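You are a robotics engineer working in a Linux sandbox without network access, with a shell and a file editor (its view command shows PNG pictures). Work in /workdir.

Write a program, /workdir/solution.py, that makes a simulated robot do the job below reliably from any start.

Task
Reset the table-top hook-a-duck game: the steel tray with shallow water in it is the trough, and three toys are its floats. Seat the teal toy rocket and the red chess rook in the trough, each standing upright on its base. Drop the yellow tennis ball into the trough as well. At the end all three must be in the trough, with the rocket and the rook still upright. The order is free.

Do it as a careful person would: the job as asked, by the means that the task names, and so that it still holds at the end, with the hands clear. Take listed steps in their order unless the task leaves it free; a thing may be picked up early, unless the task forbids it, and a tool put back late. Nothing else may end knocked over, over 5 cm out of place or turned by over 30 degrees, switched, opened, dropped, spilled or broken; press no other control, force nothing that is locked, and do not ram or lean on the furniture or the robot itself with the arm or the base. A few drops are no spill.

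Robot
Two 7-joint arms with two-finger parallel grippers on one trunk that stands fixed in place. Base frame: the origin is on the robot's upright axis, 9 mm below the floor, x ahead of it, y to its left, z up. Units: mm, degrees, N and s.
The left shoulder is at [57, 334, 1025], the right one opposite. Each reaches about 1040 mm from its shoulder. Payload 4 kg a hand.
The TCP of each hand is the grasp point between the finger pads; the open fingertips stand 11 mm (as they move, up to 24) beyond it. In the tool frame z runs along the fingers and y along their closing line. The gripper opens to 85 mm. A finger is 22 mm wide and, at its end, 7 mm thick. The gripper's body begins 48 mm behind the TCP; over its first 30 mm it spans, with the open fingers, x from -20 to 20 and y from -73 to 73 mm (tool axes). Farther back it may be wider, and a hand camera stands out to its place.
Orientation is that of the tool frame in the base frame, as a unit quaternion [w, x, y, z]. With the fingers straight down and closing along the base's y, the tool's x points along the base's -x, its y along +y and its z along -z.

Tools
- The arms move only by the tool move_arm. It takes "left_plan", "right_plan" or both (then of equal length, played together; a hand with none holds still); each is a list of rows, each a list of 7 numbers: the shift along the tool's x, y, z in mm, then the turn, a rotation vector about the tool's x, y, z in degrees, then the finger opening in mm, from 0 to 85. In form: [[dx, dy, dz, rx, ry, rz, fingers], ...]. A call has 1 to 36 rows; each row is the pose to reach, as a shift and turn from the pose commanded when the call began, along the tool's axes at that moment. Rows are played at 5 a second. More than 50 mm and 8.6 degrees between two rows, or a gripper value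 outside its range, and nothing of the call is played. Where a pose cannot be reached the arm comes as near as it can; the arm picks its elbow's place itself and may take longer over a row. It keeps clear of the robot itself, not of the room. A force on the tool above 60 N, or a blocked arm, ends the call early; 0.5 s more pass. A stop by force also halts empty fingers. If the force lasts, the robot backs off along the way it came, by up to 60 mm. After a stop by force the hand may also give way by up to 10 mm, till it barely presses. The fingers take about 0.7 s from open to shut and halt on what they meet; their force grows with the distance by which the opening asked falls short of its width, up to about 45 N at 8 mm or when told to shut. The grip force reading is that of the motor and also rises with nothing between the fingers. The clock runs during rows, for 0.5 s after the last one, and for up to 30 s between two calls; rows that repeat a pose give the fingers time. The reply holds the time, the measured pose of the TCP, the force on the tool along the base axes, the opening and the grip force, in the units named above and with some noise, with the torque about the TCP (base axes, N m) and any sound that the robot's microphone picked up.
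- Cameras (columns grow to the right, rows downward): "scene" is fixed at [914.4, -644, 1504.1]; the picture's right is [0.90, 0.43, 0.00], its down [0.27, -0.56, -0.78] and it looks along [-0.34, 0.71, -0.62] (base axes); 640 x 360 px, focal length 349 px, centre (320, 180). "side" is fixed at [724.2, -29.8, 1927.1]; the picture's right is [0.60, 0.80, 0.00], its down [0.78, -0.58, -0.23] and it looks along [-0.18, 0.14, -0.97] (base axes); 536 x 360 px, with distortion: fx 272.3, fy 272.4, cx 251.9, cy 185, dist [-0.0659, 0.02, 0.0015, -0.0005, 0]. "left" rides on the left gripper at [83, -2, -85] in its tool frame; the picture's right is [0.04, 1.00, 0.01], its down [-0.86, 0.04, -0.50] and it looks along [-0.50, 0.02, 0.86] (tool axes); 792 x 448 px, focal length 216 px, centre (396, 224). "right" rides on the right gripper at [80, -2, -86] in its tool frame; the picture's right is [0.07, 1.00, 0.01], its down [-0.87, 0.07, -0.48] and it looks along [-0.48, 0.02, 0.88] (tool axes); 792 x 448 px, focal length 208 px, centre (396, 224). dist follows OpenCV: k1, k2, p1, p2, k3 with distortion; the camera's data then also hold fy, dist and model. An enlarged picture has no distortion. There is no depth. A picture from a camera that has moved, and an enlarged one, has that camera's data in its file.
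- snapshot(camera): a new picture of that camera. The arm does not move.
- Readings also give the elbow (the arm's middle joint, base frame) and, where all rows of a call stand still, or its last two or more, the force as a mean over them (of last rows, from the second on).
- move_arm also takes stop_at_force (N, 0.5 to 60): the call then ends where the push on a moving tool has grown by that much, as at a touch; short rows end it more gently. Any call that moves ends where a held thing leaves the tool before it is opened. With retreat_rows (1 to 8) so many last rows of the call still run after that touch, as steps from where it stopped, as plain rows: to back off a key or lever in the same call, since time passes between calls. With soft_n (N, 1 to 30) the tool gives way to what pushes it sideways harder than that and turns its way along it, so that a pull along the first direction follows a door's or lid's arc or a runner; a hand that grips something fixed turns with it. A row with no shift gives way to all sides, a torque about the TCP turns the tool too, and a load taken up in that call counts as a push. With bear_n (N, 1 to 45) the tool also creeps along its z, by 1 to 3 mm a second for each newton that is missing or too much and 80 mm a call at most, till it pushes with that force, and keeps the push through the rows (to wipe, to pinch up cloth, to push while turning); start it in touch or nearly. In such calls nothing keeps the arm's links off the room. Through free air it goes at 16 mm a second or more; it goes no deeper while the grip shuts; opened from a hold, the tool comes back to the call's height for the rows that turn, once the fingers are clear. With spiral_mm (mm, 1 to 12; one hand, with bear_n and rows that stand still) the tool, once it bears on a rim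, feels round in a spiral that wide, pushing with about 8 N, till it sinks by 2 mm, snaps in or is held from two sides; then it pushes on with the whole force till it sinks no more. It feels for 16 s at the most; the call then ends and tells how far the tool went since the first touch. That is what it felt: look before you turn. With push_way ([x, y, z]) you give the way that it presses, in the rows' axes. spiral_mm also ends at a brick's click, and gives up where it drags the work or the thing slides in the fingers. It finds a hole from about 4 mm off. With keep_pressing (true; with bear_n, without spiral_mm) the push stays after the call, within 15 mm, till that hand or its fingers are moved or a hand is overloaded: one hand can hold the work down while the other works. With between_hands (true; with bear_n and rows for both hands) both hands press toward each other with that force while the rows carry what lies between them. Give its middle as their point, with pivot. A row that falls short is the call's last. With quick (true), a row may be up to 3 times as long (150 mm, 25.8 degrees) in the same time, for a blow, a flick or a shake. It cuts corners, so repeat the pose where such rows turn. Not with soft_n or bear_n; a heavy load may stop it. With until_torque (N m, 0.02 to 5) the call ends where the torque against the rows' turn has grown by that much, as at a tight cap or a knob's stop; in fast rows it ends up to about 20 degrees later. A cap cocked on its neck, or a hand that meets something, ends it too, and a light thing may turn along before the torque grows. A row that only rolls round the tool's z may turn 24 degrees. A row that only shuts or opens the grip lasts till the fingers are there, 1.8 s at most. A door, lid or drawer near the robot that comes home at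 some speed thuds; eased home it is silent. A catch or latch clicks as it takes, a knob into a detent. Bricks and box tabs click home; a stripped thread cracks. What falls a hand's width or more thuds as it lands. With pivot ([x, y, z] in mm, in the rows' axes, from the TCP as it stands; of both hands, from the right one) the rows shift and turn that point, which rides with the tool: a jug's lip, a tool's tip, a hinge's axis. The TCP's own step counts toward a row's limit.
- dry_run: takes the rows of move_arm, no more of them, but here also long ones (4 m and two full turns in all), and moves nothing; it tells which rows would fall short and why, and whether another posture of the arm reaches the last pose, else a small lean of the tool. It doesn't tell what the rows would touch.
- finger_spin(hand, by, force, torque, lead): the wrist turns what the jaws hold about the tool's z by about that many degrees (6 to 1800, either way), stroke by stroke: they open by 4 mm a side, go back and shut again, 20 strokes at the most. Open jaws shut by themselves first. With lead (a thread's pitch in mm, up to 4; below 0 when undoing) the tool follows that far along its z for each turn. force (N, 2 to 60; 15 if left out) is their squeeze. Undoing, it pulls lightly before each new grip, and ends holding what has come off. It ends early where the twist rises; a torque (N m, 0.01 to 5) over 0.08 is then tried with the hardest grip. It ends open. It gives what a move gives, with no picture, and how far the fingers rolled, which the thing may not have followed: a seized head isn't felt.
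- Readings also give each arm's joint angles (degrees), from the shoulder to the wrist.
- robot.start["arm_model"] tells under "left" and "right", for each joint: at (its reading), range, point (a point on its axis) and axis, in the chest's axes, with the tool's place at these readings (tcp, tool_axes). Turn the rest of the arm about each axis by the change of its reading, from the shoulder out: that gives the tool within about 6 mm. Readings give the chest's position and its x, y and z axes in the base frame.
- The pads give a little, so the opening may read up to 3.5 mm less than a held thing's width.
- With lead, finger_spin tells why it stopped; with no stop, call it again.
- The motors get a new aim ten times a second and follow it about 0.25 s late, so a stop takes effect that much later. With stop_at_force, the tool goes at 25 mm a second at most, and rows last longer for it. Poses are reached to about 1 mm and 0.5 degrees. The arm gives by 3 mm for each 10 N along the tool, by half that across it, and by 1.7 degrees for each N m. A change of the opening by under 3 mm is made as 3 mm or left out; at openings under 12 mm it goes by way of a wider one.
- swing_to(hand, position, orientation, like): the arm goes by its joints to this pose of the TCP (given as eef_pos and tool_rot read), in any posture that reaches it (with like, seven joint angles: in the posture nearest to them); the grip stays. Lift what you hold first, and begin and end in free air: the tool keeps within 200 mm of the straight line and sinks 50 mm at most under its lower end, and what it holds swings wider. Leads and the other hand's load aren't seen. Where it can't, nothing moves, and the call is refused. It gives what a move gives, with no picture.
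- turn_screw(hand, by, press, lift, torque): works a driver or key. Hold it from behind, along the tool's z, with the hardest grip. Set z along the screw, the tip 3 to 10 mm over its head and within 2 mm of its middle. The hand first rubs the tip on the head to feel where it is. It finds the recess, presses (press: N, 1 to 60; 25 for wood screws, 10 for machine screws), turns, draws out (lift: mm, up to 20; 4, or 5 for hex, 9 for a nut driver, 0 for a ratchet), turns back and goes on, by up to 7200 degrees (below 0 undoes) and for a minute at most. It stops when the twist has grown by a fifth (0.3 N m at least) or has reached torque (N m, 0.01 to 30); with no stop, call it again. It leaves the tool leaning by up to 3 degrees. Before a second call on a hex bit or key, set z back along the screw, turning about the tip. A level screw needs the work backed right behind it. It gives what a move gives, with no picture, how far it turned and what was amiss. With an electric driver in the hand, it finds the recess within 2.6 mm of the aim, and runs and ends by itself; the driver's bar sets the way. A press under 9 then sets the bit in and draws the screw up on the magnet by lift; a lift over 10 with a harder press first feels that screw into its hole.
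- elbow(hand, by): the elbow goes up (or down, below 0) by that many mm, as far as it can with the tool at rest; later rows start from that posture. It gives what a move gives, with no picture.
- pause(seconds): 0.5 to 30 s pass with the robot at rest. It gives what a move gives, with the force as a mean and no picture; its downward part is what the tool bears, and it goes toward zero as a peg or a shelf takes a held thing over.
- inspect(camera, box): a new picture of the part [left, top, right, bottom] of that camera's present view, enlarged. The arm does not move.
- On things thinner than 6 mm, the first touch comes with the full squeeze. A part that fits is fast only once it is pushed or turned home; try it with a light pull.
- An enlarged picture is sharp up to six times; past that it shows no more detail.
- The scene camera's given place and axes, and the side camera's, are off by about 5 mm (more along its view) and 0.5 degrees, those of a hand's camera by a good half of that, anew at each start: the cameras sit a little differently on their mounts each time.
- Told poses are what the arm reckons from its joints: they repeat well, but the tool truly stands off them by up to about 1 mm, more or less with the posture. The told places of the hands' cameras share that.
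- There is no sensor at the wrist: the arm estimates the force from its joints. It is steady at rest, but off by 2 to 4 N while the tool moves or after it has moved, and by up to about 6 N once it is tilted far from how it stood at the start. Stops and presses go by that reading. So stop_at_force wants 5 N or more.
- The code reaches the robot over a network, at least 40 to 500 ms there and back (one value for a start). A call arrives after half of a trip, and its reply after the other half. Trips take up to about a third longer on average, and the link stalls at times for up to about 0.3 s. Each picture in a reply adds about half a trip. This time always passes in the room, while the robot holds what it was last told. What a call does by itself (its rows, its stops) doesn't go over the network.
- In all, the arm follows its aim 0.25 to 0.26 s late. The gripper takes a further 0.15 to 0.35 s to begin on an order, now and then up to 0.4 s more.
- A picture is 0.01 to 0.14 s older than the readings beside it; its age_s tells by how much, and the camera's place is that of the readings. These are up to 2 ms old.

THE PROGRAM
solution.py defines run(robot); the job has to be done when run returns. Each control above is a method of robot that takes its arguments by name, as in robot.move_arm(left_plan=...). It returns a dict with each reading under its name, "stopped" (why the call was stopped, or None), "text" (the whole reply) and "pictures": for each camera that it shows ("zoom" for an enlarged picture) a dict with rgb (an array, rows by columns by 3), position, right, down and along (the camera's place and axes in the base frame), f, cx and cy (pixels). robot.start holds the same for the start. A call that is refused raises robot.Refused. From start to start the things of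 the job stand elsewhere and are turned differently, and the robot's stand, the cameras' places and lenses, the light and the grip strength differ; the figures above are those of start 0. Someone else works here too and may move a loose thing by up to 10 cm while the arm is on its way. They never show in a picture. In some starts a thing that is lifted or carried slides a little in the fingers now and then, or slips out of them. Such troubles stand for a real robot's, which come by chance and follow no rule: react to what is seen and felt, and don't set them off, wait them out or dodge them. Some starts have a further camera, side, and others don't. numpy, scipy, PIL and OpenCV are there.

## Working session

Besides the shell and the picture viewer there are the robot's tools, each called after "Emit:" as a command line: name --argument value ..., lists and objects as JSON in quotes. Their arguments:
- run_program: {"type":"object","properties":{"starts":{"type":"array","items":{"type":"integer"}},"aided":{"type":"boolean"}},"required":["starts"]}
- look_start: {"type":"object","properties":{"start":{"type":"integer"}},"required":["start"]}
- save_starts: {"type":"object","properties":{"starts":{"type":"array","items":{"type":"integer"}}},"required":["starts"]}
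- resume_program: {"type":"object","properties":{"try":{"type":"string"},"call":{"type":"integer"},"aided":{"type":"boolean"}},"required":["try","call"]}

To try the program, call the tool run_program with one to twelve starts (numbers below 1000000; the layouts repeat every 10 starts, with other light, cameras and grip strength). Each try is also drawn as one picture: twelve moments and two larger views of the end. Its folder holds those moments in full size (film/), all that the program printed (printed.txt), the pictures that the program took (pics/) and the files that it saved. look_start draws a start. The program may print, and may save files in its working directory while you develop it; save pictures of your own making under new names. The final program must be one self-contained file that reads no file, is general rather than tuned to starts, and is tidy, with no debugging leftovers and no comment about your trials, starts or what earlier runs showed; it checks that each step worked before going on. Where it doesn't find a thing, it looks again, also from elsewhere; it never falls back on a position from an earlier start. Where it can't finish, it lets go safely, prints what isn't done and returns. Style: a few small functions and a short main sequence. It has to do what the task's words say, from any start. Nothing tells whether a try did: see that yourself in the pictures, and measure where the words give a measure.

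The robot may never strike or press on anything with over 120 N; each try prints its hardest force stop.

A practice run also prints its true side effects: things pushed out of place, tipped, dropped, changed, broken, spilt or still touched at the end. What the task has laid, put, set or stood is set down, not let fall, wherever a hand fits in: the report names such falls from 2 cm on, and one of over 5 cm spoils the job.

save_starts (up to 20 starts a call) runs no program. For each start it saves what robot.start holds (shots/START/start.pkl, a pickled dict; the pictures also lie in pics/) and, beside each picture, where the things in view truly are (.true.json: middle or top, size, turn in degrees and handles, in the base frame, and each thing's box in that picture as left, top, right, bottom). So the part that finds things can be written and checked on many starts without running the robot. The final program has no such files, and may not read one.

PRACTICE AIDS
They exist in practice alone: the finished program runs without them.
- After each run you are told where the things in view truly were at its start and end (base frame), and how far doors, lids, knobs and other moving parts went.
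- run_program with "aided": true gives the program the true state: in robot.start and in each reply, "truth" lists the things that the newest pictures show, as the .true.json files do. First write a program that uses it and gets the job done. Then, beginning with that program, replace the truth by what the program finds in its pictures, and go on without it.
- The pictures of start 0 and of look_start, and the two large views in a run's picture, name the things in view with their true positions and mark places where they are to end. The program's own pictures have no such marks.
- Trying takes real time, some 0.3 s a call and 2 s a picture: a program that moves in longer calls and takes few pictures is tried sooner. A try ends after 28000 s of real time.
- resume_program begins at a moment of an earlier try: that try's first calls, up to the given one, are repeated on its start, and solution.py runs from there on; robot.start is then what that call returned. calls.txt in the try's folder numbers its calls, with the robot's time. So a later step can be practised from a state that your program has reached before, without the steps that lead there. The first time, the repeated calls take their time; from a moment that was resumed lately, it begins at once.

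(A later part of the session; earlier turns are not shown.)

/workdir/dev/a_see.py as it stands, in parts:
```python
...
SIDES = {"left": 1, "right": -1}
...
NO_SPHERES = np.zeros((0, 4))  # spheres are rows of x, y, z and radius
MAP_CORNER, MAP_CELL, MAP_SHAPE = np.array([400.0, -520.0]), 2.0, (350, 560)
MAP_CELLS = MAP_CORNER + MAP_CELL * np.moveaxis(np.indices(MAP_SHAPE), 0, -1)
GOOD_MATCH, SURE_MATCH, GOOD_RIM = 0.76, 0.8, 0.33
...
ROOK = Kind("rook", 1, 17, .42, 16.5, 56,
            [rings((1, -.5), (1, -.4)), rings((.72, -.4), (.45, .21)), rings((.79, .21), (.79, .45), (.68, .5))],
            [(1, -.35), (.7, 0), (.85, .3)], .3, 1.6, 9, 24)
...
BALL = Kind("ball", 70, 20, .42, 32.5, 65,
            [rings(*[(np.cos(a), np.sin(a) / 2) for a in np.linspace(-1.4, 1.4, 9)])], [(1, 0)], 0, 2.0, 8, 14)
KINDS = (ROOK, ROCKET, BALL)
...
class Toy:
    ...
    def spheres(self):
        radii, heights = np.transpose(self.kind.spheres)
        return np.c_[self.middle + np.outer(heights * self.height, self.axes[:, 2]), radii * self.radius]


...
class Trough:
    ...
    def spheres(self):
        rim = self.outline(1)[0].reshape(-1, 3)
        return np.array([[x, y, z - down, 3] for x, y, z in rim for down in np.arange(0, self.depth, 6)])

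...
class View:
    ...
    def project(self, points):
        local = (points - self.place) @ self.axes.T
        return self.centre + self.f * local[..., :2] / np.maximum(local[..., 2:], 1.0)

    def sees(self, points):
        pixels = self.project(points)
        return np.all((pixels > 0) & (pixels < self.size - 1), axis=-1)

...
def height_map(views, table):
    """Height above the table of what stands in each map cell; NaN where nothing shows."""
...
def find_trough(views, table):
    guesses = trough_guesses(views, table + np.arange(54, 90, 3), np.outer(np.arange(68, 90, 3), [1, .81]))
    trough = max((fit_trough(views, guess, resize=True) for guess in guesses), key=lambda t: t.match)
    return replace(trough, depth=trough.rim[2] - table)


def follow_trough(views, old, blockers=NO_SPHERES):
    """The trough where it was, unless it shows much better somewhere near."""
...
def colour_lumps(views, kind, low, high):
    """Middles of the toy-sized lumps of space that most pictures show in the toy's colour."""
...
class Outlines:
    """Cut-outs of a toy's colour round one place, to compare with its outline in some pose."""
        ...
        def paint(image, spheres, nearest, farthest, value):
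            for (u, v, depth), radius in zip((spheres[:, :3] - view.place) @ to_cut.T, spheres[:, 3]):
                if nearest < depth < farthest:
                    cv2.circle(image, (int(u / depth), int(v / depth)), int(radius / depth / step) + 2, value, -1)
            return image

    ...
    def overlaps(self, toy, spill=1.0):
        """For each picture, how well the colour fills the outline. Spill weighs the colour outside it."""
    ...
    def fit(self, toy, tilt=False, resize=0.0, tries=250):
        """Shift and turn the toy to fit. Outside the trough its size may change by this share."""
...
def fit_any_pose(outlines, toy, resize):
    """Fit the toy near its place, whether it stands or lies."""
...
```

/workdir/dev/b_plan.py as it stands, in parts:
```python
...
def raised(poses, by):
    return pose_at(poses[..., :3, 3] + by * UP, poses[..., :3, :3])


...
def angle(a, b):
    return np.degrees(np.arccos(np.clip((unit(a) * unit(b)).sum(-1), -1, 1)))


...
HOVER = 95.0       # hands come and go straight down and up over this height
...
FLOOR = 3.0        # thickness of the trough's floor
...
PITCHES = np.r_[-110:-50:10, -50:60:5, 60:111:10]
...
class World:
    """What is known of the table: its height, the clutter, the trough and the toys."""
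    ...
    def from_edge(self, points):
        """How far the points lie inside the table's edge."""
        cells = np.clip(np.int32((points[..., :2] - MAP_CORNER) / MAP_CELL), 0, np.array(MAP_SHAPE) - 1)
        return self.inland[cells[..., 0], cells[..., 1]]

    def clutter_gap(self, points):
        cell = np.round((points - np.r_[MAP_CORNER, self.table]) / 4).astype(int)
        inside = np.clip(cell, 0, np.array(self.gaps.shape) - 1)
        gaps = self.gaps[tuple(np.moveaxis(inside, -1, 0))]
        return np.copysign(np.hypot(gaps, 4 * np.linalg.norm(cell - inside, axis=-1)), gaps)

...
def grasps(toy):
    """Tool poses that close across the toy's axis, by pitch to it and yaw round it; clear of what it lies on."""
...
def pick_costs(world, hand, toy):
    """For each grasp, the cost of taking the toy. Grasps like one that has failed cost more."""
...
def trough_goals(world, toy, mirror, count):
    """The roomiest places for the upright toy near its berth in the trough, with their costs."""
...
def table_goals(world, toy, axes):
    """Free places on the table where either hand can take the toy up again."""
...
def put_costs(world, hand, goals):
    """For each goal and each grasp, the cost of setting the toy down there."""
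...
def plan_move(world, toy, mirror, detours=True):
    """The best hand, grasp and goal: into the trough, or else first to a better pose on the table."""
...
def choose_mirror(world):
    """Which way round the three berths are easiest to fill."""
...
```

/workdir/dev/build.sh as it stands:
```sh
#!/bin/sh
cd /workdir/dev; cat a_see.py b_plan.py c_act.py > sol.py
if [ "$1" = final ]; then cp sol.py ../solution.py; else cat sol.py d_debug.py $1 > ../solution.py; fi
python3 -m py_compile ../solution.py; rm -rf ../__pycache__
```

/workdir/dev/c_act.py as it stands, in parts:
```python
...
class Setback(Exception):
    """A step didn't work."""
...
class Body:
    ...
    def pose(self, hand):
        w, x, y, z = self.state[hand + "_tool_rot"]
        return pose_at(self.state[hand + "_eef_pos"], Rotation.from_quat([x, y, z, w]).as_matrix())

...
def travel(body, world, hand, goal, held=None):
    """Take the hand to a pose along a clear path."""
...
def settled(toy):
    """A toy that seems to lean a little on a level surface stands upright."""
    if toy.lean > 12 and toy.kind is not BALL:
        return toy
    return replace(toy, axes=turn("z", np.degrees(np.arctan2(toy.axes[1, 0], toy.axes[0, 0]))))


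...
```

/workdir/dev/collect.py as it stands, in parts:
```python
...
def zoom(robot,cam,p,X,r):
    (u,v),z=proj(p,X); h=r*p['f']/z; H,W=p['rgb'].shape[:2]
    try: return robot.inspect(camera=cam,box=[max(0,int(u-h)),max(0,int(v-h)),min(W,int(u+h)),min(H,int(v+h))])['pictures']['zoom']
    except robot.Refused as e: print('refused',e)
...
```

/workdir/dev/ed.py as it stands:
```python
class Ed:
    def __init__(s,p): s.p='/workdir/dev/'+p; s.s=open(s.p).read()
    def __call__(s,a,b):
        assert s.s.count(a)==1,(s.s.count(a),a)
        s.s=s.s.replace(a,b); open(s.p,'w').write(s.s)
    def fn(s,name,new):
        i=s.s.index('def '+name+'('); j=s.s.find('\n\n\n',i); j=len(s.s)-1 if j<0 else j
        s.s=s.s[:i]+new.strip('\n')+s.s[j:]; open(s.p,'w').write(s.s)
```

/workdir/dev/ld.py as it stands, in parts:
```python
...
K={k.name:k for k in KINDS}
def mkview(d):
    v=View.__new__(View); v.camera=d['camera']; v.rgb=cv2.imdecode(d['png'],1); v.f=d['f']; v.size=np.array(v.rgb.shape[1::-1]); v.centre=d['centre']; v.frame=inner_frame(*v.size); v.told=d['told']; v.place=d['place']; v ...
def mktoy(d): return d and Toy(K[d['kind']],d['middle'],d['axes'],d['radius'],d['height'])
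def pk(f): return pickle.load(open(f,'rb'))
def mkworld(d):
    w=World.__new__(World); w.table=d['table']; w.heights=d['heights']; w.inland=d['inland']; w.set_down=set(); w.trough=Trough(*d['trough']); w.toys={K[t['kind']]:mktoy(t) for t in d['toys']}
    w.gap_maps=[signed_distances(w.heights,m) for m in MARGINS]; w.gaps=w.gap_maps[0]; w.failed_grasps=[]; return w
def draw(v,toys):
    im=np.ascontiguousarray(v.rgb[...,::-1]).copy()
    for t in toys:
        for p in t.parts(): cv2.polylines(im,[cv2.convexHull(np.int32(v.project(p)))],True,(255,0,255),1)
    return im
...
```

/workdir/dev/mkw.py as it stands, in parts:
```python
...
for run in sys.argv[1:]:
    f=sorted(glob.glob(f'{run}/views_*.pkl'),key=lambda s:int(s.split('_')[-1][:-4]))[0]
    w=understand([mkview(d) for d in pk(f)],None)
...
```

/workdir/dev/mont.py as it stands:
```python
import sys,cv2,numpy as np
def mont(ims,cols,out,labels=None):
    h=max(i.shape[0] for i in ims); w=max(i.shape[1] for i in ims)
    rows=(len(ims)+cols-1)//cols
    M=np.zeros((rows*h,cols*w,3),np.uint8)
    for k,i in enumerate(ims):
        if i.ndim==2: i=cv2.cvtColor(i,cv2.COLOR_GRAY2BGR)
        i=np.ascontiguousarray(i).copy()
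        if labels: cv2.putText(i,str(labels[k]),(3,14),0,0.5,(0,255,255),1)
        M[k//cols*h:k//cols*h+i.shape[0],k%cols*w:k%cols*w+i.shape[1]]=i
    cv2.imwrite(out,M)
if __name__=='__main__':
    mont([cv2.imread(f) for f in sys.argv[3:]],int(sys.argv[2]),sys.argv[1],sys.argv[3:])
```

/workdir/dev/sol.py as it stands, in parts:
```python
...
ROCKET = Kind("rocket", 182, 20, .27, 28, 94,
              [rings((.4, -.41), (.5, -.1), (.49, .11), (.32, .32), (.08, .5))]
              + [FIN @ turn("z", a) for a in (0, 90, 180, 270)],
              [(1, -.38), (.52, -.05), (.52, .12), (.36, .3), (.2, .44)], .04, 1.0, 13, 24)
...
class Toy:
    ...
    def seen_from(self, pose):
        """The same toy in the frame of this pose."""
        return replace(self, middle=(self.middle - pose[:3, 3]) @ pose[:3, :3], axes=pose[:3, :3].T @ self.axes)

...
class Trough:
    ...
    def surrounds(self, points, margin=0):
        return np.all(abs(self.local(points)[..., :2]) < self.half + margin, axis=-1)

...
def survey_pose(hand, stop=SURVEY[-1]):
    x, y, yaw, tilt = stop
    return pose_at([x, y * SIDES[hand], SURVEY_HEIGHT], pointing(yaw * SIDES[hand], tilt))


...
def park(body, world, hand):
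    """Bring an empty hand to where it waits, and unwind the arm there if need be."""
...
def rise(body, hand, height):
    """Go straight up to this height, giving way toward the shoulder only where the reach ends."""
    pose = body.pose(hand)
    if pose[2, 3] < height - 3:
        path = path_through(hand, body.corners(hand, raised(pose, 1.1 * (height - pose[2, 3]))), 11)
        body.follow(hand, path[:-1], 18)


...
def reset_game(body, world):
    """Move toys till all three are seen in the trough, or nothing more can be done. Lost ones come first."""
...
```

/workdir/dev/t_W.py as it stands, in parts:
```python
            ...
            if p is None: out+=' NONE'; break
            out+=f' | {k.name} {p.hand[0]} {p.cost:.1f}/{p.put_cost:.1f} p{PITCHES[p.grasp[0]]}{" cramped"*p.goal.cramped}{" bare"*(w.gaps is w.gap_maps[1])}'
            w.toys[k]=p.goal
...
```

```bash
cd /workdir/dev
cat > pics.py <<'E'
import cv2,glob,numpy as np,sys
run=sys.argv[1]; ns=[int(a) for a in sys.argv[2:]]
fs=sorted(glob.glob(f'/workdir/runs/{run}/pics/*zoom.png'))
ins=[int(c.split()[0]) for c in open(f'/workdir/runs/{run}/calls.txt') if c.split()[-1]=='inspect']
ims=[cv2.resize(cv2.imread(fs[ins.index(n)]),(420,238)) for n in ns]
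while len(ims)%3: ims.append(0*ims[0])
cv2.imwrite('/tmp/o.png',np.vstack([np.hstack(ims[i:i+3]) for i in range(0,len(ims),3)]))
E
python3 pics.py 015_start93 62 63 64 72 73 74; cp /tmp/o.png /tmp/o1.png
cat > t_f2.py <<'E'
from ld import *
vs,lo,hi,bl,kn,tr=pk(sys.argv[1]); V=[mkview(d) for d in vs]; kn=mktoy(kn); tr=Trough(*tr); k=kn.kind
p=np.array(eval(sys.argv[2]),float); print(fs(kn))
t=replace(kn,middle=p); o=Outlines(V,t,tr,bl); f0=o.fit(t,True,.1,500); print('at truth',fs(f0),o.overlaps(f0).round(2),[v.camera for v in V if v.sees(p)])
for m in colour_lumps(V,k,lo,hi):
    t=Toy(k,m,np.eye(3),kn.radius,kn.height); o2=Outlines(V,t,tr,bl); f=fit_any_pose(o2,t,.1); print(m,fs(f),o2.overlaps(f).round(2))
ims=[]
for v,c in zip([v for v in V if v.sees(p)],o.cuts):
    u=v.project(p).astype(int); r=int(70*v.f/np.linalg.norm(p-v.place))
    ims+= [cv2.resize(cv2.getRectSubPix(draw(v,[f0]),(2*r,2*r),(float(u[0]),float(u[1]))),(160,160)),cv2.resize(np.uint8(np.dstack([c[2],c[2],c[3]*.5+c[2]*.5])*255),(160,160))]
while len(ims)%8: ims.append(0*ims[0])
cv2.imwrite(sys.argv[3],np.vstack([np.hstack(ims[i:i+8]) for i in range(0,len(ims),8)]))
E
python3 t_f2.py ../runs/015_start98/find_89.pkl 599,319,783 /tmp/o2.png; python3 t_f2.py ../runs/015_start86/find_69.pkl 793,-87,747 /tmp/o3.png; python3 -c "
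import cv2,numpy as np
a=[cv2.imread(f'/tmp/o{i}.png') for i in (1,2,3)]; a[0]=cv2.resize(a[0],(1280,483)); cv2.imwrite('/tmp/o.png',np.vstack(a))"
```

```text
rocket[599.37 320.28 780.64] lean 0 d48 h88 m0.00
at truth rocket[599.18 321.36 780.45] lean 0 d49 h91 m0.87 [0.79 0.47 0.85 0.85 0.79 0.47 0.89 0.88] ['scene', 'right', 'left', 'side', 'scene', 'right', 'left', 'side']
[876.   136.   798.62] rocket[877.31 174.21 752.01] lean 126 d52 h97 m0.74 [0.6  0.88]
[884.   160.   762.62] rocket[879.19 190.2  751.59] lean 100 d52 h97 m0.76 [0.41 0.64 0.88]
rook[ 742.99 -107.3   750.61] lean 0 d34 h56 m0.00
at truth rook[793.21 -87.1  747.4 ] lean 1 d33 h52 m0.93 [0.93 0.9  0.   0.93 0.92 0.91 0.   0.91] ['scene', 'right', 'left', 'side', 'scene', 'right', 'left', 'side']
[1028.   -216.    840.14] rook[1044.9  -213.88  901.91] lean 85 d37 h57 m0.78 [0.71 0.85]
[1036.   -204.    808.14] rook[1033.38 -214.91  812.81] lean 172 d35 h61 m0.63 [0.39 0.88 0.  ]
[1040.   -284.    732.14] rook[1040.   -284.    732.14] lean 0 d34 h56 m0.00 [0.24]
[1036.   -272.    772.14] rook[1036.   -272.    772.14] lean 0 d34 h56 m0.00 [0.23]
[1036.   -248.    780.14] rook[1036.   -248.    780.14] lean 0 d34 h56 m0.00 [0.33]
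[1032.   -260.    812.14] rook[1032.   -260.    812.14] lean 0 d34 h56 m0.00 [0.21]
```

View /tmp/o.png

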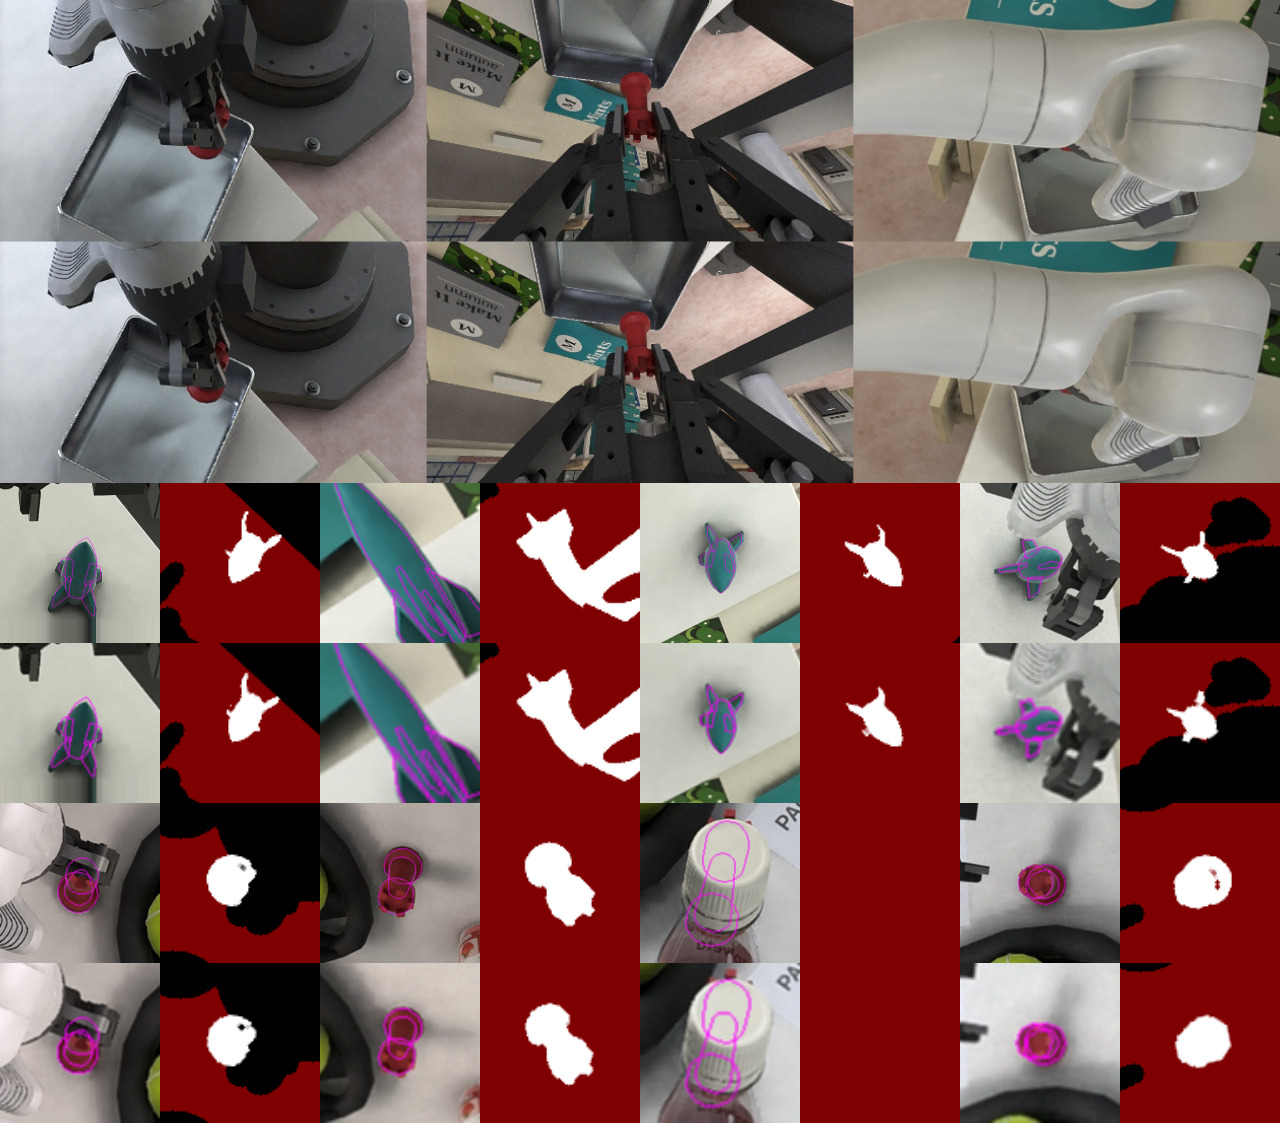

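```bash
cd /workdir/dev && python3 - <<'E'
from ed import Ed
e=Ed('a_see.py')
e("""        patches = ndimage.label(mask > .3)[0]
        mask *= np.isin(patches, patches[36:60, 36:60]) & (patches > 0)

""","\n")
e("""        seen = np.maximum(paint(paint(seen""","""        core = paint(np.pad(np.ones((24, 24), np.uint8), 36), toy.spheres() * [1, 1, 1, .4], 0, 9, 1)
        patches = ndimage.label(mask > .3)[0]
        mask *= np.isin(patches, patches[core > 0]) & (patches > 0)
        seen = np.maximum(paint(paint(seen""")
e('''def climb(score''','''def cells_near(point, distance):
    return np.linalg.norm(MAP_CELLS - point[:2], axis=-1) < distance


def climb(score''')
e("np.linalg.norm(MAP_CELLS - old.rim[:2], axis=-1) < 130)","cells_near(old.rim, 130))")
e("GOOD_MATCH, SURE","ALL_CELLS = np.ones(MAP_SHAPE, bool)\nGOOD_MATCH, SURE")
e("halves, where=True)","halves, where=ALL_CELLS)")
e("np.where(where, 0.0, -4.0) + np.zeros(MAP_SHAPE)","np.where(where, 0.0, -4.0)")
e("def colour_lumps(views, kind, low, high):","def colour_lumps(views, kind, low, high, where=ALL_CELLS):")
e("""2.5 * core)
""","""2.5 * core)
    lump *= where[::2, ::2, None]
""")
e.fn('find_toy','''
def find_toy(views, kind, places, known=None, trough=None, blockers=NO_SPHERES):
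    """The toy, at the one of these places where it fits best, or None."""
    size = (known.radius, known.height) if known else (kind.radius, kind.height)
    resize, least = (.1, SURE_MATCH) if known else (.2, GOOD_MATCH)
    toys = [Toy(kind, middle, np.eye(3), *size) for middle in places]
    fits = [fit_any_pose(Outlines(views, toy, trough, blockers), toy, resize) for toy in toys]
    return max((toy for toy in fits if toy.match > least), key=lambda toy: toy.match, default=None)
''')
e=Ed('c_act.py')
e.fn('understand','''
def rough_table(views):
    """The table's height, from a toy that stands on it."""
    for kind in (BALL, ROOK):
        if toy := find_toy(views, kind, colour_lumps(views, kind, 600, 940)):
            return toy.bottom - 3
    raise Setback("no toy is in sight")


def understand(views, old):
    """The world that the pictures show. The old one, if any, lends its table height and sizes."""
    table = old.table if old else rough_table(views)
    trough = follow_trough(views, old.trough) if old else find_trough(views, table)
    if trough.match < GOOD_RIM:
        raise Setback("the trough isn't in sight")
    toys = {}
    for kind in KINDS:
        places = colour_lumps(views, kind, table - (60 if old else 10), table + 120)
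        if toy := find_toy(views, kind, places, old and old.last_seen.get(kind), trough):
            toys[kind] = settled(toy)
    if not old:
        table = np.median([table] + [toy.bottom for kind, toy in toys.items() if kind is not BALL])
    return World(table, height_map(views, table), trough, toys, old)
''')
e("""        toy = find_toy(views, kind, world.table - 10, world.table + 120, old, world.trough, blockers)
""","""        places = colour_lumps(views, kind, world.table - 10, world.table + 120, cells_near(old.middle, 150))
        toy = find_toy(views, kind, [old.middle, *places], old, world.trough, blockers)
""")
e("""        near = np.linalg.norm(raised(pose, HOVER)[:3, 3] - body.pose(hand)[:3, 3]) < 20
        travel(body, world, hand, raised(pose, HOVER), held=held)
""","""        here, hover = body.pose(hand), raised(pose, HOVER)
        near = np.linalg.norm(hover[:3, 3] - here[:3, 3]) < 20 and angle(hover[2, :3], here[2, :3]) < 8
        travel(body, world, hand, hover, held=held)
""")
e('''raise Setback("the trough keeps moving")''','''raise Setback(f"the {held.kind.name} won't line up over its place")''')
e=Ed('d_debug.py')
e("lambda r, v, k, lo, hi, known=None","lambda r, v, k, places, known=None")
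e("for x in v], lo, hi, bl","for x in v], places, None, bl")
E
./build.sh; python3 - <<'E'
from ld import *
for f in ['../runs/015_start98/find_89.pkl','../runs/015_start86/find_69.pkl','../runs/014_start86/find_70.pkl']+glob.glob('../runs/015_start9[16]/find_6*.pkl'):
    vs,lo,hi,bl,kn,tr=pk(f); V=[mkview(d) for d in vs]; kn=mktoy(kn); tr=Trough(*tr); k=kn.kind
    pl=[kn.middle]+colour_lumps(V,k,lo,hi,cells_near(kn.middle,150))
    print(f,[fs(find_toy(V,k,[p],kn,tr,bl)) for p in pl])
f=sorted(glob.glob('../runs/015_start99/plan_*.pkl'),key=lambda s:int(s.split('_')[-1][:-4]))[-1]
d,m=pk(f); w=mkworld(d); t=w.toys[BALL]; p=plan_move(w,t,m); print(fs(t),p.cost,p.put_cost,[pick_costs(w,h,t).min() for h in SIDES])
ims=[]
for w in (w,mkworld(pk('W/89.pkl'))):
    im=cv2.applyColorMap(np.uint8(np.clip(w.heights/350,0,1)**.7*255),cv2.COLORMAP_TURBO)
    for x in w.toys.values():
        c=np.int32((x.middle[:2]-MAP_CORNER)/2); cv2.circle(im,(int(c[1]),int(c[0])),int(x.radius/2),(255,255,255),1)
    ims.append(im[::-1,::-1])
cv2.imwrite('/tmp/o.png',np.hstack(ims))
E
```

```text
../runs/015_start98/find_89.pkl ['rocket[599.36 321.43 779.49] lean 1 d51 h84 m0.88', 'rocket[599.68 321.96 779.23] lean 1 d50 h84 m0.88', None]
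../runs/015_start86/find_69.pkl [None, 'rook[793.13 -86.86 748.22] lean 1 d33 h54 m0.94', None, None]
../runs/014_start86/find_70.pkl [None, 'rook[698.55 -52.07 748.5 ] lean 0 d32 h56 m0.92', None, 'rook[698.75 -52.06 748.73] lean 0 d32 h57 m0.92', None]
../runs/015_start96/find_68.pkl [None, 'rook[776.19 -37.88 747.86] lean 1 d34 h52 m0.95', None, 'rook[776.2  -37.94 748.21] lean 1 d34 h52 m0.94', None]
../runs/015_start91/find_68.pkl [None, 'rook[ 609.17 -134.45  690.68] lean 0 d29 h51 m0.92']
ball[911.67 -65.74 692.68] lean 0 d68 h68 m0.00 2.336414763671494 0.12995169320774178 [np.float64(2.46309544255743), np.float64(2.2064630704637525)]
```

View /tmp/o.png

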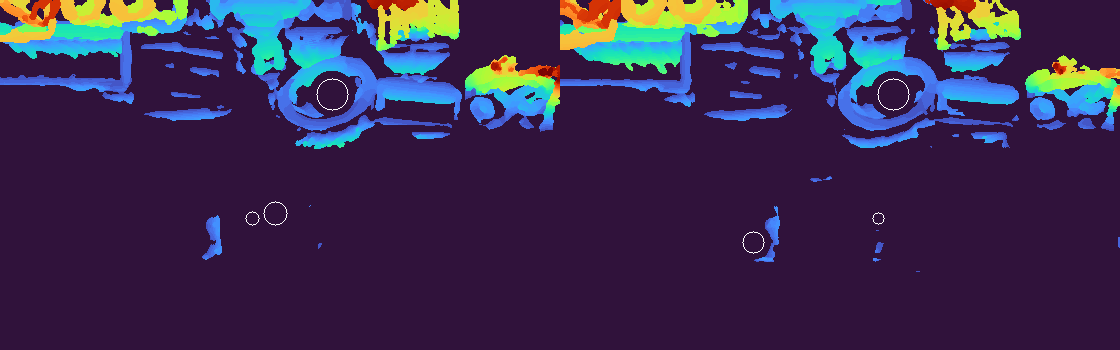

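```bash
cd /workdir/dev && cat > t_gh.py <<'E'
from ld import *
seen={}
for run in sorted(glob.glob('../runs/0*')):
    f=sorted(glob.glob(f'{run}/views_*.pkl'),key=lambda s:int(s.split('_')[-1][:-4]))
    if f and int(f[0].split('_')[-1][:-4])<60 and os.path.exists(f[0].replace('views','world')): seen[int(run.split('start')[-1])]=f[0]
for n,f in list(seen.items())[int(sys.argv[1])::2]:
    try:
        d=pk(f.replace('views','world')); V=[mkview(x) for x in pk(f)]
        w=World(d['table'],height_map(V,d['table']),Trough(*d['trough']),{K[t['kind']]:mktoy(t) for t in d['toys']})
    except Exception as e: print(n,'skip',repr(e)[:60]); continue
    d.update(heights=w.heights,inland=np.float32(w.inland)); pickle.dump(d,open(f'W/s{n}.pkl','wb'))
    out=f'{n%10} {n}'
    for k,t in w.toys.items():
        c=[]
        for g in w.gap_maps:
            w.gaps=g; c.append(min(pick_costs(w,h,t).min() for h in SIDES))
            if c[0]<1: break
        out+=f' {k.name} '+'/'.join(f'{x:.1f}' for x in c)
    print(out,flush=True)
E
(OMP_NUM_THREADS=1 python3 t_gh.py 0 > /tmp/a.txt & OMP_NUM_THREADS=1 python3 t_gh.py 1 > /tmp/b.txt; wait); sort /tmp/a.txt /tmp/b.txt
```

```text
0 40 rook 0.0 rocket 0.0 ball 0.1
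0 60 rook 0.0 rocket 0.0 ball 0.1
0 70 rook 0.0 rocket 0.0 ball 0.1
0 80 rook 0.0 rocket 0.0 ball 0.0
1 41 rook 0.0 rocket 0.0 ball 0.0
1 61 rook 0.0 rocket 0.0 ball 0.0
1 71 rook 0.0 rocket 0.0 ball 0.1
1 81 rook 0.0 rocket 0.0 ball 0.1
1 91 rook 0.0 rocket 0.0 ball 0.0
2 42 rook 0.0 rocket 0.0 ball 1.5/1.3
2 52 rook 0.0 rocket 0.0 ball 1.4/1.4
2 62 rook 0.0 rocket 0.0 ball 1.6/1.5
2 82 rook 0.0 rocket 0.0 ball 1.2/1.0
2 92 rook 0.0 rocket 0.0 ball 1.6/1.5
3 43 rook 0.0 rocket 0.0 ball 1.0
3 63 rook 0.0 rocket 0.0 ball 0.5
3 73 rook 0.0 rocket 0.0 ball 1.1/0.8
3 83 rook 0.0 rocket 0.0 ball 1.0/1.0
3 93 rook 0.0 rocket 0.0 ball 1.5/1.5
4 34 rook 0.0 rocket 0.0 ball 0.2
4 64 rook 0.0 rocket 0.0 ball 0.3
4 74 rook 0.0 rocket 0.0 ball 0.1
4 84 rook 0.0 rocket 0.0 ball 0.4
4 94 rook 0.0 rocket 0.0 ball 0.5
5 45 rook 0.0 rocket 0.0 ball 0.8
5 65 rook 0.0 rocket 0.0 ball 0.3
5 75 rook 0.0 rocket 0.0 ball 0.3
5 85 rook 0.0 rocket 0.0 ball 0.7
5 95 rook 0.0 rocket 0.0 ball 0.1
6 46 rook 0.1 rocket 0.0 ball 0.1
6 56 rook 0.9 rocket 0.0 ball 0.0
6 66 rook 0.1 rocket 0.0 ball 0.0
6 86 rook 0.5 rocket 0.0 ball 0.2
6 96 rook 0.7 rocket 0.0 ball 0.0
7 47 rook 0.0 rocket 0.0 ball 0.5
7 57 rook 0.0 rocket 0.0 ball 0.4
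7 67 rook 0.0 rocket 0.0 ball 0.8
7 87 rook 0.0 rocket 0.0 ball 1.1/0.5
8 48 rook 0.0 rocket 0.0 ball 0.3
8 58 rook 0.0 rocket 0.0 ball 0.1
8 88 rook 0.0 rocket 0.0 ball 0.0
8 98 rook 0.0 rocket 0.0 ball 0.0
9 49 rook 0.0 rocket 0.0 ball 0.8
9 69 rook 0.0 rocket 0.0 ball 0.1
9 79 rook 0.0 rocket 0.0 ball 0.4
9 89 rook 0.0 rocket 0.0 ball 0.1
9 99 rook 0.0 rocket 0.0 ball 0.7
```

```bash
cd /workdir/dev && python3 - <<'E'
from ed import Ed
e=Ed('b_plan.py')
e("(heights + 20) * (heights > 85)","(heights + 1.5 * margin) * (heights > 85)")
e=Ed('c_act.py')
e("""EASY_POSTURE =""","""SURVEY_SHIFTS = [(0, 0, 0, 0), (-25, -60, 15, -6)]  # each round looks from other places than the one before
EASY_POSTURE =""")
e("""        self.openings = dict.fromkeys(SIDES, 85.0)
""","""        self.openings, self.survey_shifts = dict.fromkeys(SIDES, 85.0), itertools.cycle(SURVEY_SHIFTS)
""")
e("for shift in ([0, 0, 0, 0], [-25, -60, 15, -6]):","for shift in itertools.islice(body.survey_shifts, 2):")
E
./build.sh
cat > t_syn.py <<'E'
from ld import *
import sol,time
class FB(Body):
    def __init__(s):
        s.p={h:survey_pose(h) for h in SIDES}; s.openings=dict.fromkeys(SIDES,85.); s.w=0; s.state={h+'_joint angles':[0]*7 for h in SIDES}
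    def pose(s,h): return s.p[h].copy()
    def width(s,h): return max(s.openings[h],s.w)
    def follow(s,h,path,step=40,**k):
        s.p[h]=path[-1]
        if k.get('stop_at_force')==6 and step==2 and not s.drop: s.p[h]=raised(path[-1],14); return 'touch'
    def fingers(s,h,o): s.openings[h]=min(o,85)
def pick(b,w,pl,t):
    g=grasps(t)[pl.grasp]; b.p[pl.hand]=g; b.w=t.width; b.fingers(pl.hand,t.width-8); rise(b,pl.hand,g[2,3]+HOVER)
    L.append(f'{t.kind.name[:3]}:{pl.hand[0]}{pl.cost:.1f}/{PITCHES[pl.grasp[0]]}{"c"*t.cramped}{"b"*(w.gaps is w.gap_maps[1])}'); return t.seen_from(g)
_l=sol.lower
def low(b,w,h,p,held):
    b.drop=held.seen_from(np.linalg.inv(p)).bottom>w.table+FLOOR+4; _l(b,w,h,p,held)
_r=sol.route
def rt(*a):
    r=_r(*a); R.append(r[1]); return r
def rck(b,w,k): w.last_seen[k]=w.toys[k]=settled(w.toys[k]); return 0
def sv(b,w): w.toys={**w.last_seen}; w.gaps=w.gap_maps[0]; return w
sol.pick_up=pick; sol.lower=low; sol.route=rt; sol.recheck_toy=rck; sol.recheck_trough=lambda b,w:0; sol.in_hand=lambda b,w,h,t:t; sol.survey=sv; sol.print=lambda *a:L.append('!'+' '.join(map(str,a)))
def make(seed):
    rng=np.random.default_rng(seed); d=pk(f'W/s{80+seed%10}.pkl'); H=d['heights'].copy(); toys={K[t['kind']]:mktoy(t) for t in d['toys']}; tr=Trough(*d['trough'])
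    b=toys[BALL].middle; H[(MAP_CELLS[...,0]<b[0]-60)&(abs(MAP_CELLS[...,1]-b[1]-150)<380)&(H>70)]=0
    sh=np.array([rng.integers(-12,13),rng.integers(-30,31)])*2; H=ndimage.shift(H,sh,order=0); inl=ndimage.shift(d['inland'],sh,order=0,mode='nearest'); dz=rng.uniform(640,820)-d['table']
    w=mkworld({**d,'heights':H,'inland':inl,'table':d['table']+dz}); toys[BALL].middle+=np.r_[2*sh,dz]; b=toys[BALL].middle
    def spot(ok):
        for _ in range(9999):
            p=np.array([rng.uniform(520,880),b[1]+rng.uniform(-200,520),w.table+20])
            if ok(p): return p
    p=spot(lambda p:p[0]<830 and w.from_edge(p)>80 and w.clutter_gap(p+[0,0,20])>100); tr.rim=np.r_[p[:2],tr.rim[2]+dz]; tr.yaw=rng.uniform(0,180); far=lambda p,q,r:np.hypot(*(p-q)[:2])>r
    done=[b]
    for k in (ROOK,ROCKET):
        p=spot(lambda p:w.from_edge(p)>25 and w.clutter_gap(p)>50 and not tr.surrounds(p,45) and all(far(p,q,110) for q in done)); toys[k].middle=np.r_[p[:2],toys[k].middle[2]+dz]; done.append(p)
    for i in range(rng.integers(2,4)):
        p=spot(lambda p:w.from_edge(p)>30 and far(p,tr.rim,185) and far(p,b,150) and all(far(p,q,115) for q in done))
        H[cells_near(p,rng.uniform(35,48))]=rng.choice([140,170,200,305])
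    w=mkworld({**d,'heights':H,'inland':inl,'table':w.table}); w.trough=tr; w.toys=toys; w.last_seen=dict(toys); return w
if __name__=='__main__':
  for seed in eval(sys.argv[1]):
    w=make(seed); L=[]; R=[0]; b=FB(); w=sol.reset_game(b,w)
    try:
        for h in SIDES: park(b,w,h)
    except Setback as s: L.append('!PARK')
    print(seed,'OK ' if all(map(w.is_done,KINDS)) else 'BAD',f'route {max(R):.1f}',' '.join(dict.fromkeys(L))[:230],flush=True)
E
(OMP_NUM_THREADS=1 timeout 560 python3 t_syn.py 'range(0,60,2)' > /tmp/a.txt 2>&1 & OMP_NUM_THREADS=1 timeout 560 python3 t_syn.py 'range(1,60,2)' > /tmp/b.txt 2>&1; wait); sort -n /tmp/a.txt /tmp/b.txt
```

```text
0 OK  route 0.3 roo:l0.5/20 roc:l0.2/25 bal:r0.9/40
1 OK  route 0.4 roo:r0.6/-20 roc:l0.6/55 bal:r0.2/30
2 OK  route 0.3 roo:l1.2/45 roc:l0.1/20 bal:r1.5/50
3 OK  route 0.1 roo:l0.4/-20 roc:r0.0/5 bal:r0.5/30
4 OK  route 0.9 roo:l0.3/-20 roc:l0.5/25 bal:l0.8/50
5 OK  route 0.1 roo:l0.4/20 roc:l0.0/15 bal:l0.4/55
6 OK  route 0.2 roo:l0.6/35 roc:r0.3/45 bal:r0.7/35
7 OK  route 0.6 roo:l0.3/30 roc:l0.2/40 bal:l2.2/70
8 OK  route 0.1 roo:r0.4/-25 roc:r0.1/30 bal:r0.4/40
9 OK  route 0.3 roo:l0.6/-15 roc:l0.0/20 bal:l0.8/55
10 OK  route 0.2 roo:l0.5/20 roc:l0.0/0 bal:r1.7/45
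11 OK  route 0.7 roo:r0.8/-15 roc:l0.0/10 bal:r0.2/20
12 OK  route 0.7 roo:l1.4/40 roc:l0.2/15 bal:l1.6/50
13 OK  route 0.2 roo:l0.4/15 roc:l0.0/15 bal:l0.7/70
14 OK  route 0.0 roo:l0.2/20 roc:l0.0/20 bal:l0.2/50
15 OK  route 2.3 roo:l1.4/20 roc:l0.3/-30 bal:r4.5/50 bal:l0.1/0
16 OK  route 0.0 roo:r0.2/-15 roc:l0.0/-10 bal:r0.2/35
17 OK  route 0.4 roo:l0.3/25 roc:l0.1/30 bal:r1.6/45
18 OK  route 1.0 roo:l2.3/45 roc:r0.5/20 bal:r0.8/40
19 BAD route 1.4 roo:r3.1/60 roo:r1.5/-40 roo:r1.5/35 roo:r1.5/-35 roc:l0.1/35 bal:r2.2/45 bal:l0.4/70
20 OK  route 0.0 roo:r0.5/-20 roc:r0.0/5 bal:r0.3/40
21 OK  route 0.2 roo:l0.5/15 roc:r0.1/20 bal:r0.2/30
22 OK  route 0.1 roo:l0.5/25 roc:l0.0/10 bal:r0.7/50
23 OK  route 0.0 roo:r0.4/25 roc:l0.0/5 bal:r0.5/25
24 OK  route 0.0 roo:l0.3/25 roc:l0.1/20 bal:r0.1/35
25 OK  route 0.1 roo:l0.3/-20 roc:r0.1/-20 bal:r0.7/30
26 OK  route 0.1 roo:l0.7/35 roc:r0.0/-10 bal:r0.3/40
27 OK  route 0.1 roo:l0.6/35 roc:l0.1/20 bal:l0.3/55
28 OK  route 0.1 roo:l0.4/20 roc:l0.0/15 bal:l0.3/45
29 OK  route 0.2 roo:r0.5/15 roc:l0.6/45 bal:r0.3/45
30 OK  route 0.0 roo:r0.6/25 roc:l0.0/5 bal:r0.6/-40
31 OK  route 0.4 roo:l1.1/35 roc:r0.0/15 bal:r0.2/35
32 OK  route 0.3 roo:l0.6/20 roc:l0.1/20 bal:r1.0/45
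33 OK  route 0.3 roo:l0.7/-40 roc:l0.0/10 bal:l1.5/50
34 OK  route 0.2 roo:l0.3/20 roc:l0.0/0 bal:r1.0/30
35 OK  route 0.1 roo:l0.6/35 roc:l0.1/15 bal:r2.4/25 bal:l0.1/45
36 OK  route 0.3 roo:r0.2/20 roc:l0.0/5 bal:r0.9/45
37 OK  route 0.1 roo:r0.2/-25 roc:r0.0/0 bal:r0.2/30
38 OK  route 0.1 roo:l0.3/20 roc:r0.0/20 bal:r0.3/25
39 OK  route 0.3 roo:l1.0/25 roc:r1.0/15 roc:l0.0/20 bal:r1.4/50
40 OK  route 1.3 roo:l0.5/-20 roc:l0.0/5 bal:r1.7/45
41 OK  route 1.2 roo:l0.4/-15 roc:l0.6/-15 bal:l0.4/50
42 OK  route 0.0 roo:l0.3/-15 roc:l0.0/20 bal:l0.3/45
43 OK  route 0.2 roo:l0.4/15 roc:l0.0/-5 bal:r0.8/25
44 OK  route 0.3 roo:l0.2/20 roc:l0.1/30 bal:r0.6/35
45 OK  route 0.2 roo:l0.3/20 roc:l0.0/0 bal:l1.6/55
46 OK  route 0.3 roo:l0.2/20 roc:l0.0/0 bal:l0.3/50
47 OK  route 0.5 roo:r0.2/20 roc:r0.6/45 bal:r0.2/30
48 OK  route 0.1 roo:l0.4/-20 roc:r0.1/30 bal:r0.2/25
49 OK  route 0.1 roo:l0.5/15 roc:l0.0/0 bal:l2.0/45c
50 OK  route 0.0 roo:r0.6/20 roc:l0.1/25 bal:r0.3/45
51 OK  route 0.1 roo:l0.5/-15 roc:l0.0/10 bal:r0.2/30
52 OK  route 0.1 roo:l0.6/20 roc:l0.1/-25 bal:l1.4/50
53 OK  route 0.1 roo:l0.9/30 roc:r0.2/25 bal:r0.6/30
54 OK  route 0.2 roo:r0.3/-20 roc:l0.0/-5 bal:r1.1/55
56 OK  route 0.0 roo:r0.2/15 roc:l0.1/-25 bal:r0.2/35
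58 OK  route 0.0 roo:r0.3/-20 roc:l0.2/15 bal:r0.3/35
```

```bash
cd /workdir/dev && python3 - <<'E'
from t_syn import *
w=make(19); m=choose_mirror(w); print(w.table,w.trough,m)
t=w.toys[ROOK]
for i in range(2):
    p=plan_move(w,t,m); d=plan_move(w,t,m,False); print(fs(t),p.hand,p.cost,p.put_cost,'direct',d.cost,[pick_costs(w,h,t).min() for h in SIDES],[put_costs(w,h,trough_goals(w,t,m,5)).min() for h in SIDES]); t=w.toys[ROOK]=p.goal
for c,g in table_goals(w,t,np.eye(3)): print(round(c,2),g.middle,plan_move(w,g,m,False).cost)
im=cv2.applyColorMap(np.uint8(np.clip(w.heights/350,0,1)**.7*255),cv2.COLORMAP_TURBO); im[abs(w.inland)<3]=200; im[w.trough.surrounds(np.dstack([MAP_CELLS,w.heights]))]=120
cv2.imwrite('/tmp/o.png',im[::-1,::-1])
E
```

```text
806.6564820670067 Trough(rim=array([752.56, 374.05, 868.11]), yaw=8.632227965558206, half=array([72.03, 57.9 ]), depth=np.float64(62.16107292971435), match=0.0) (1, -1)
rook[814.19  89.54 830.95] lean 0 d26 h47 m0.00 right 3.0942483148230107 0.23203285200089563 direct inf [np.float64(inf), np.float64(1.465627458109075)] [np.float64(0.49243162615466135), np.float64(inf)]
rook[730.  -60.  830.3] lean 0 d26 h47 m0.00 right 1.5453337322801275 0.23203285200089563 direct inf [np.float64(inf), np.float64(0.04961754128687818)] [np.float64(0.49243162615466135), np.float64(inf)]
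0.19 [730.  -60.  830.3] inf
0.2 [730.  -90.  830.3] 2.39031008544877
0.23 [700.  -90.  830.3] 3.3021700114766928
0.24 [730.  -30.  830.3] inf
0.32 [ 730.  -120.   830.3] 1.543456475151154
0.36 [700.  -60.  830.3] inf
0.37 [ 760.  -120.   830.3] 1.3775984187705421
0.37 [640.  240.  830.3] 0.5866686271301708
0.4 [790.  210.  830.3] 0.9785405870885666
0.42 [760.  240.  830.3] 0.6043024372652589
0.43 [ 640.  -120.   830.3] 1.8873877353363868
0.43 [790.  240.  830.3] 0.6160915423003881
```

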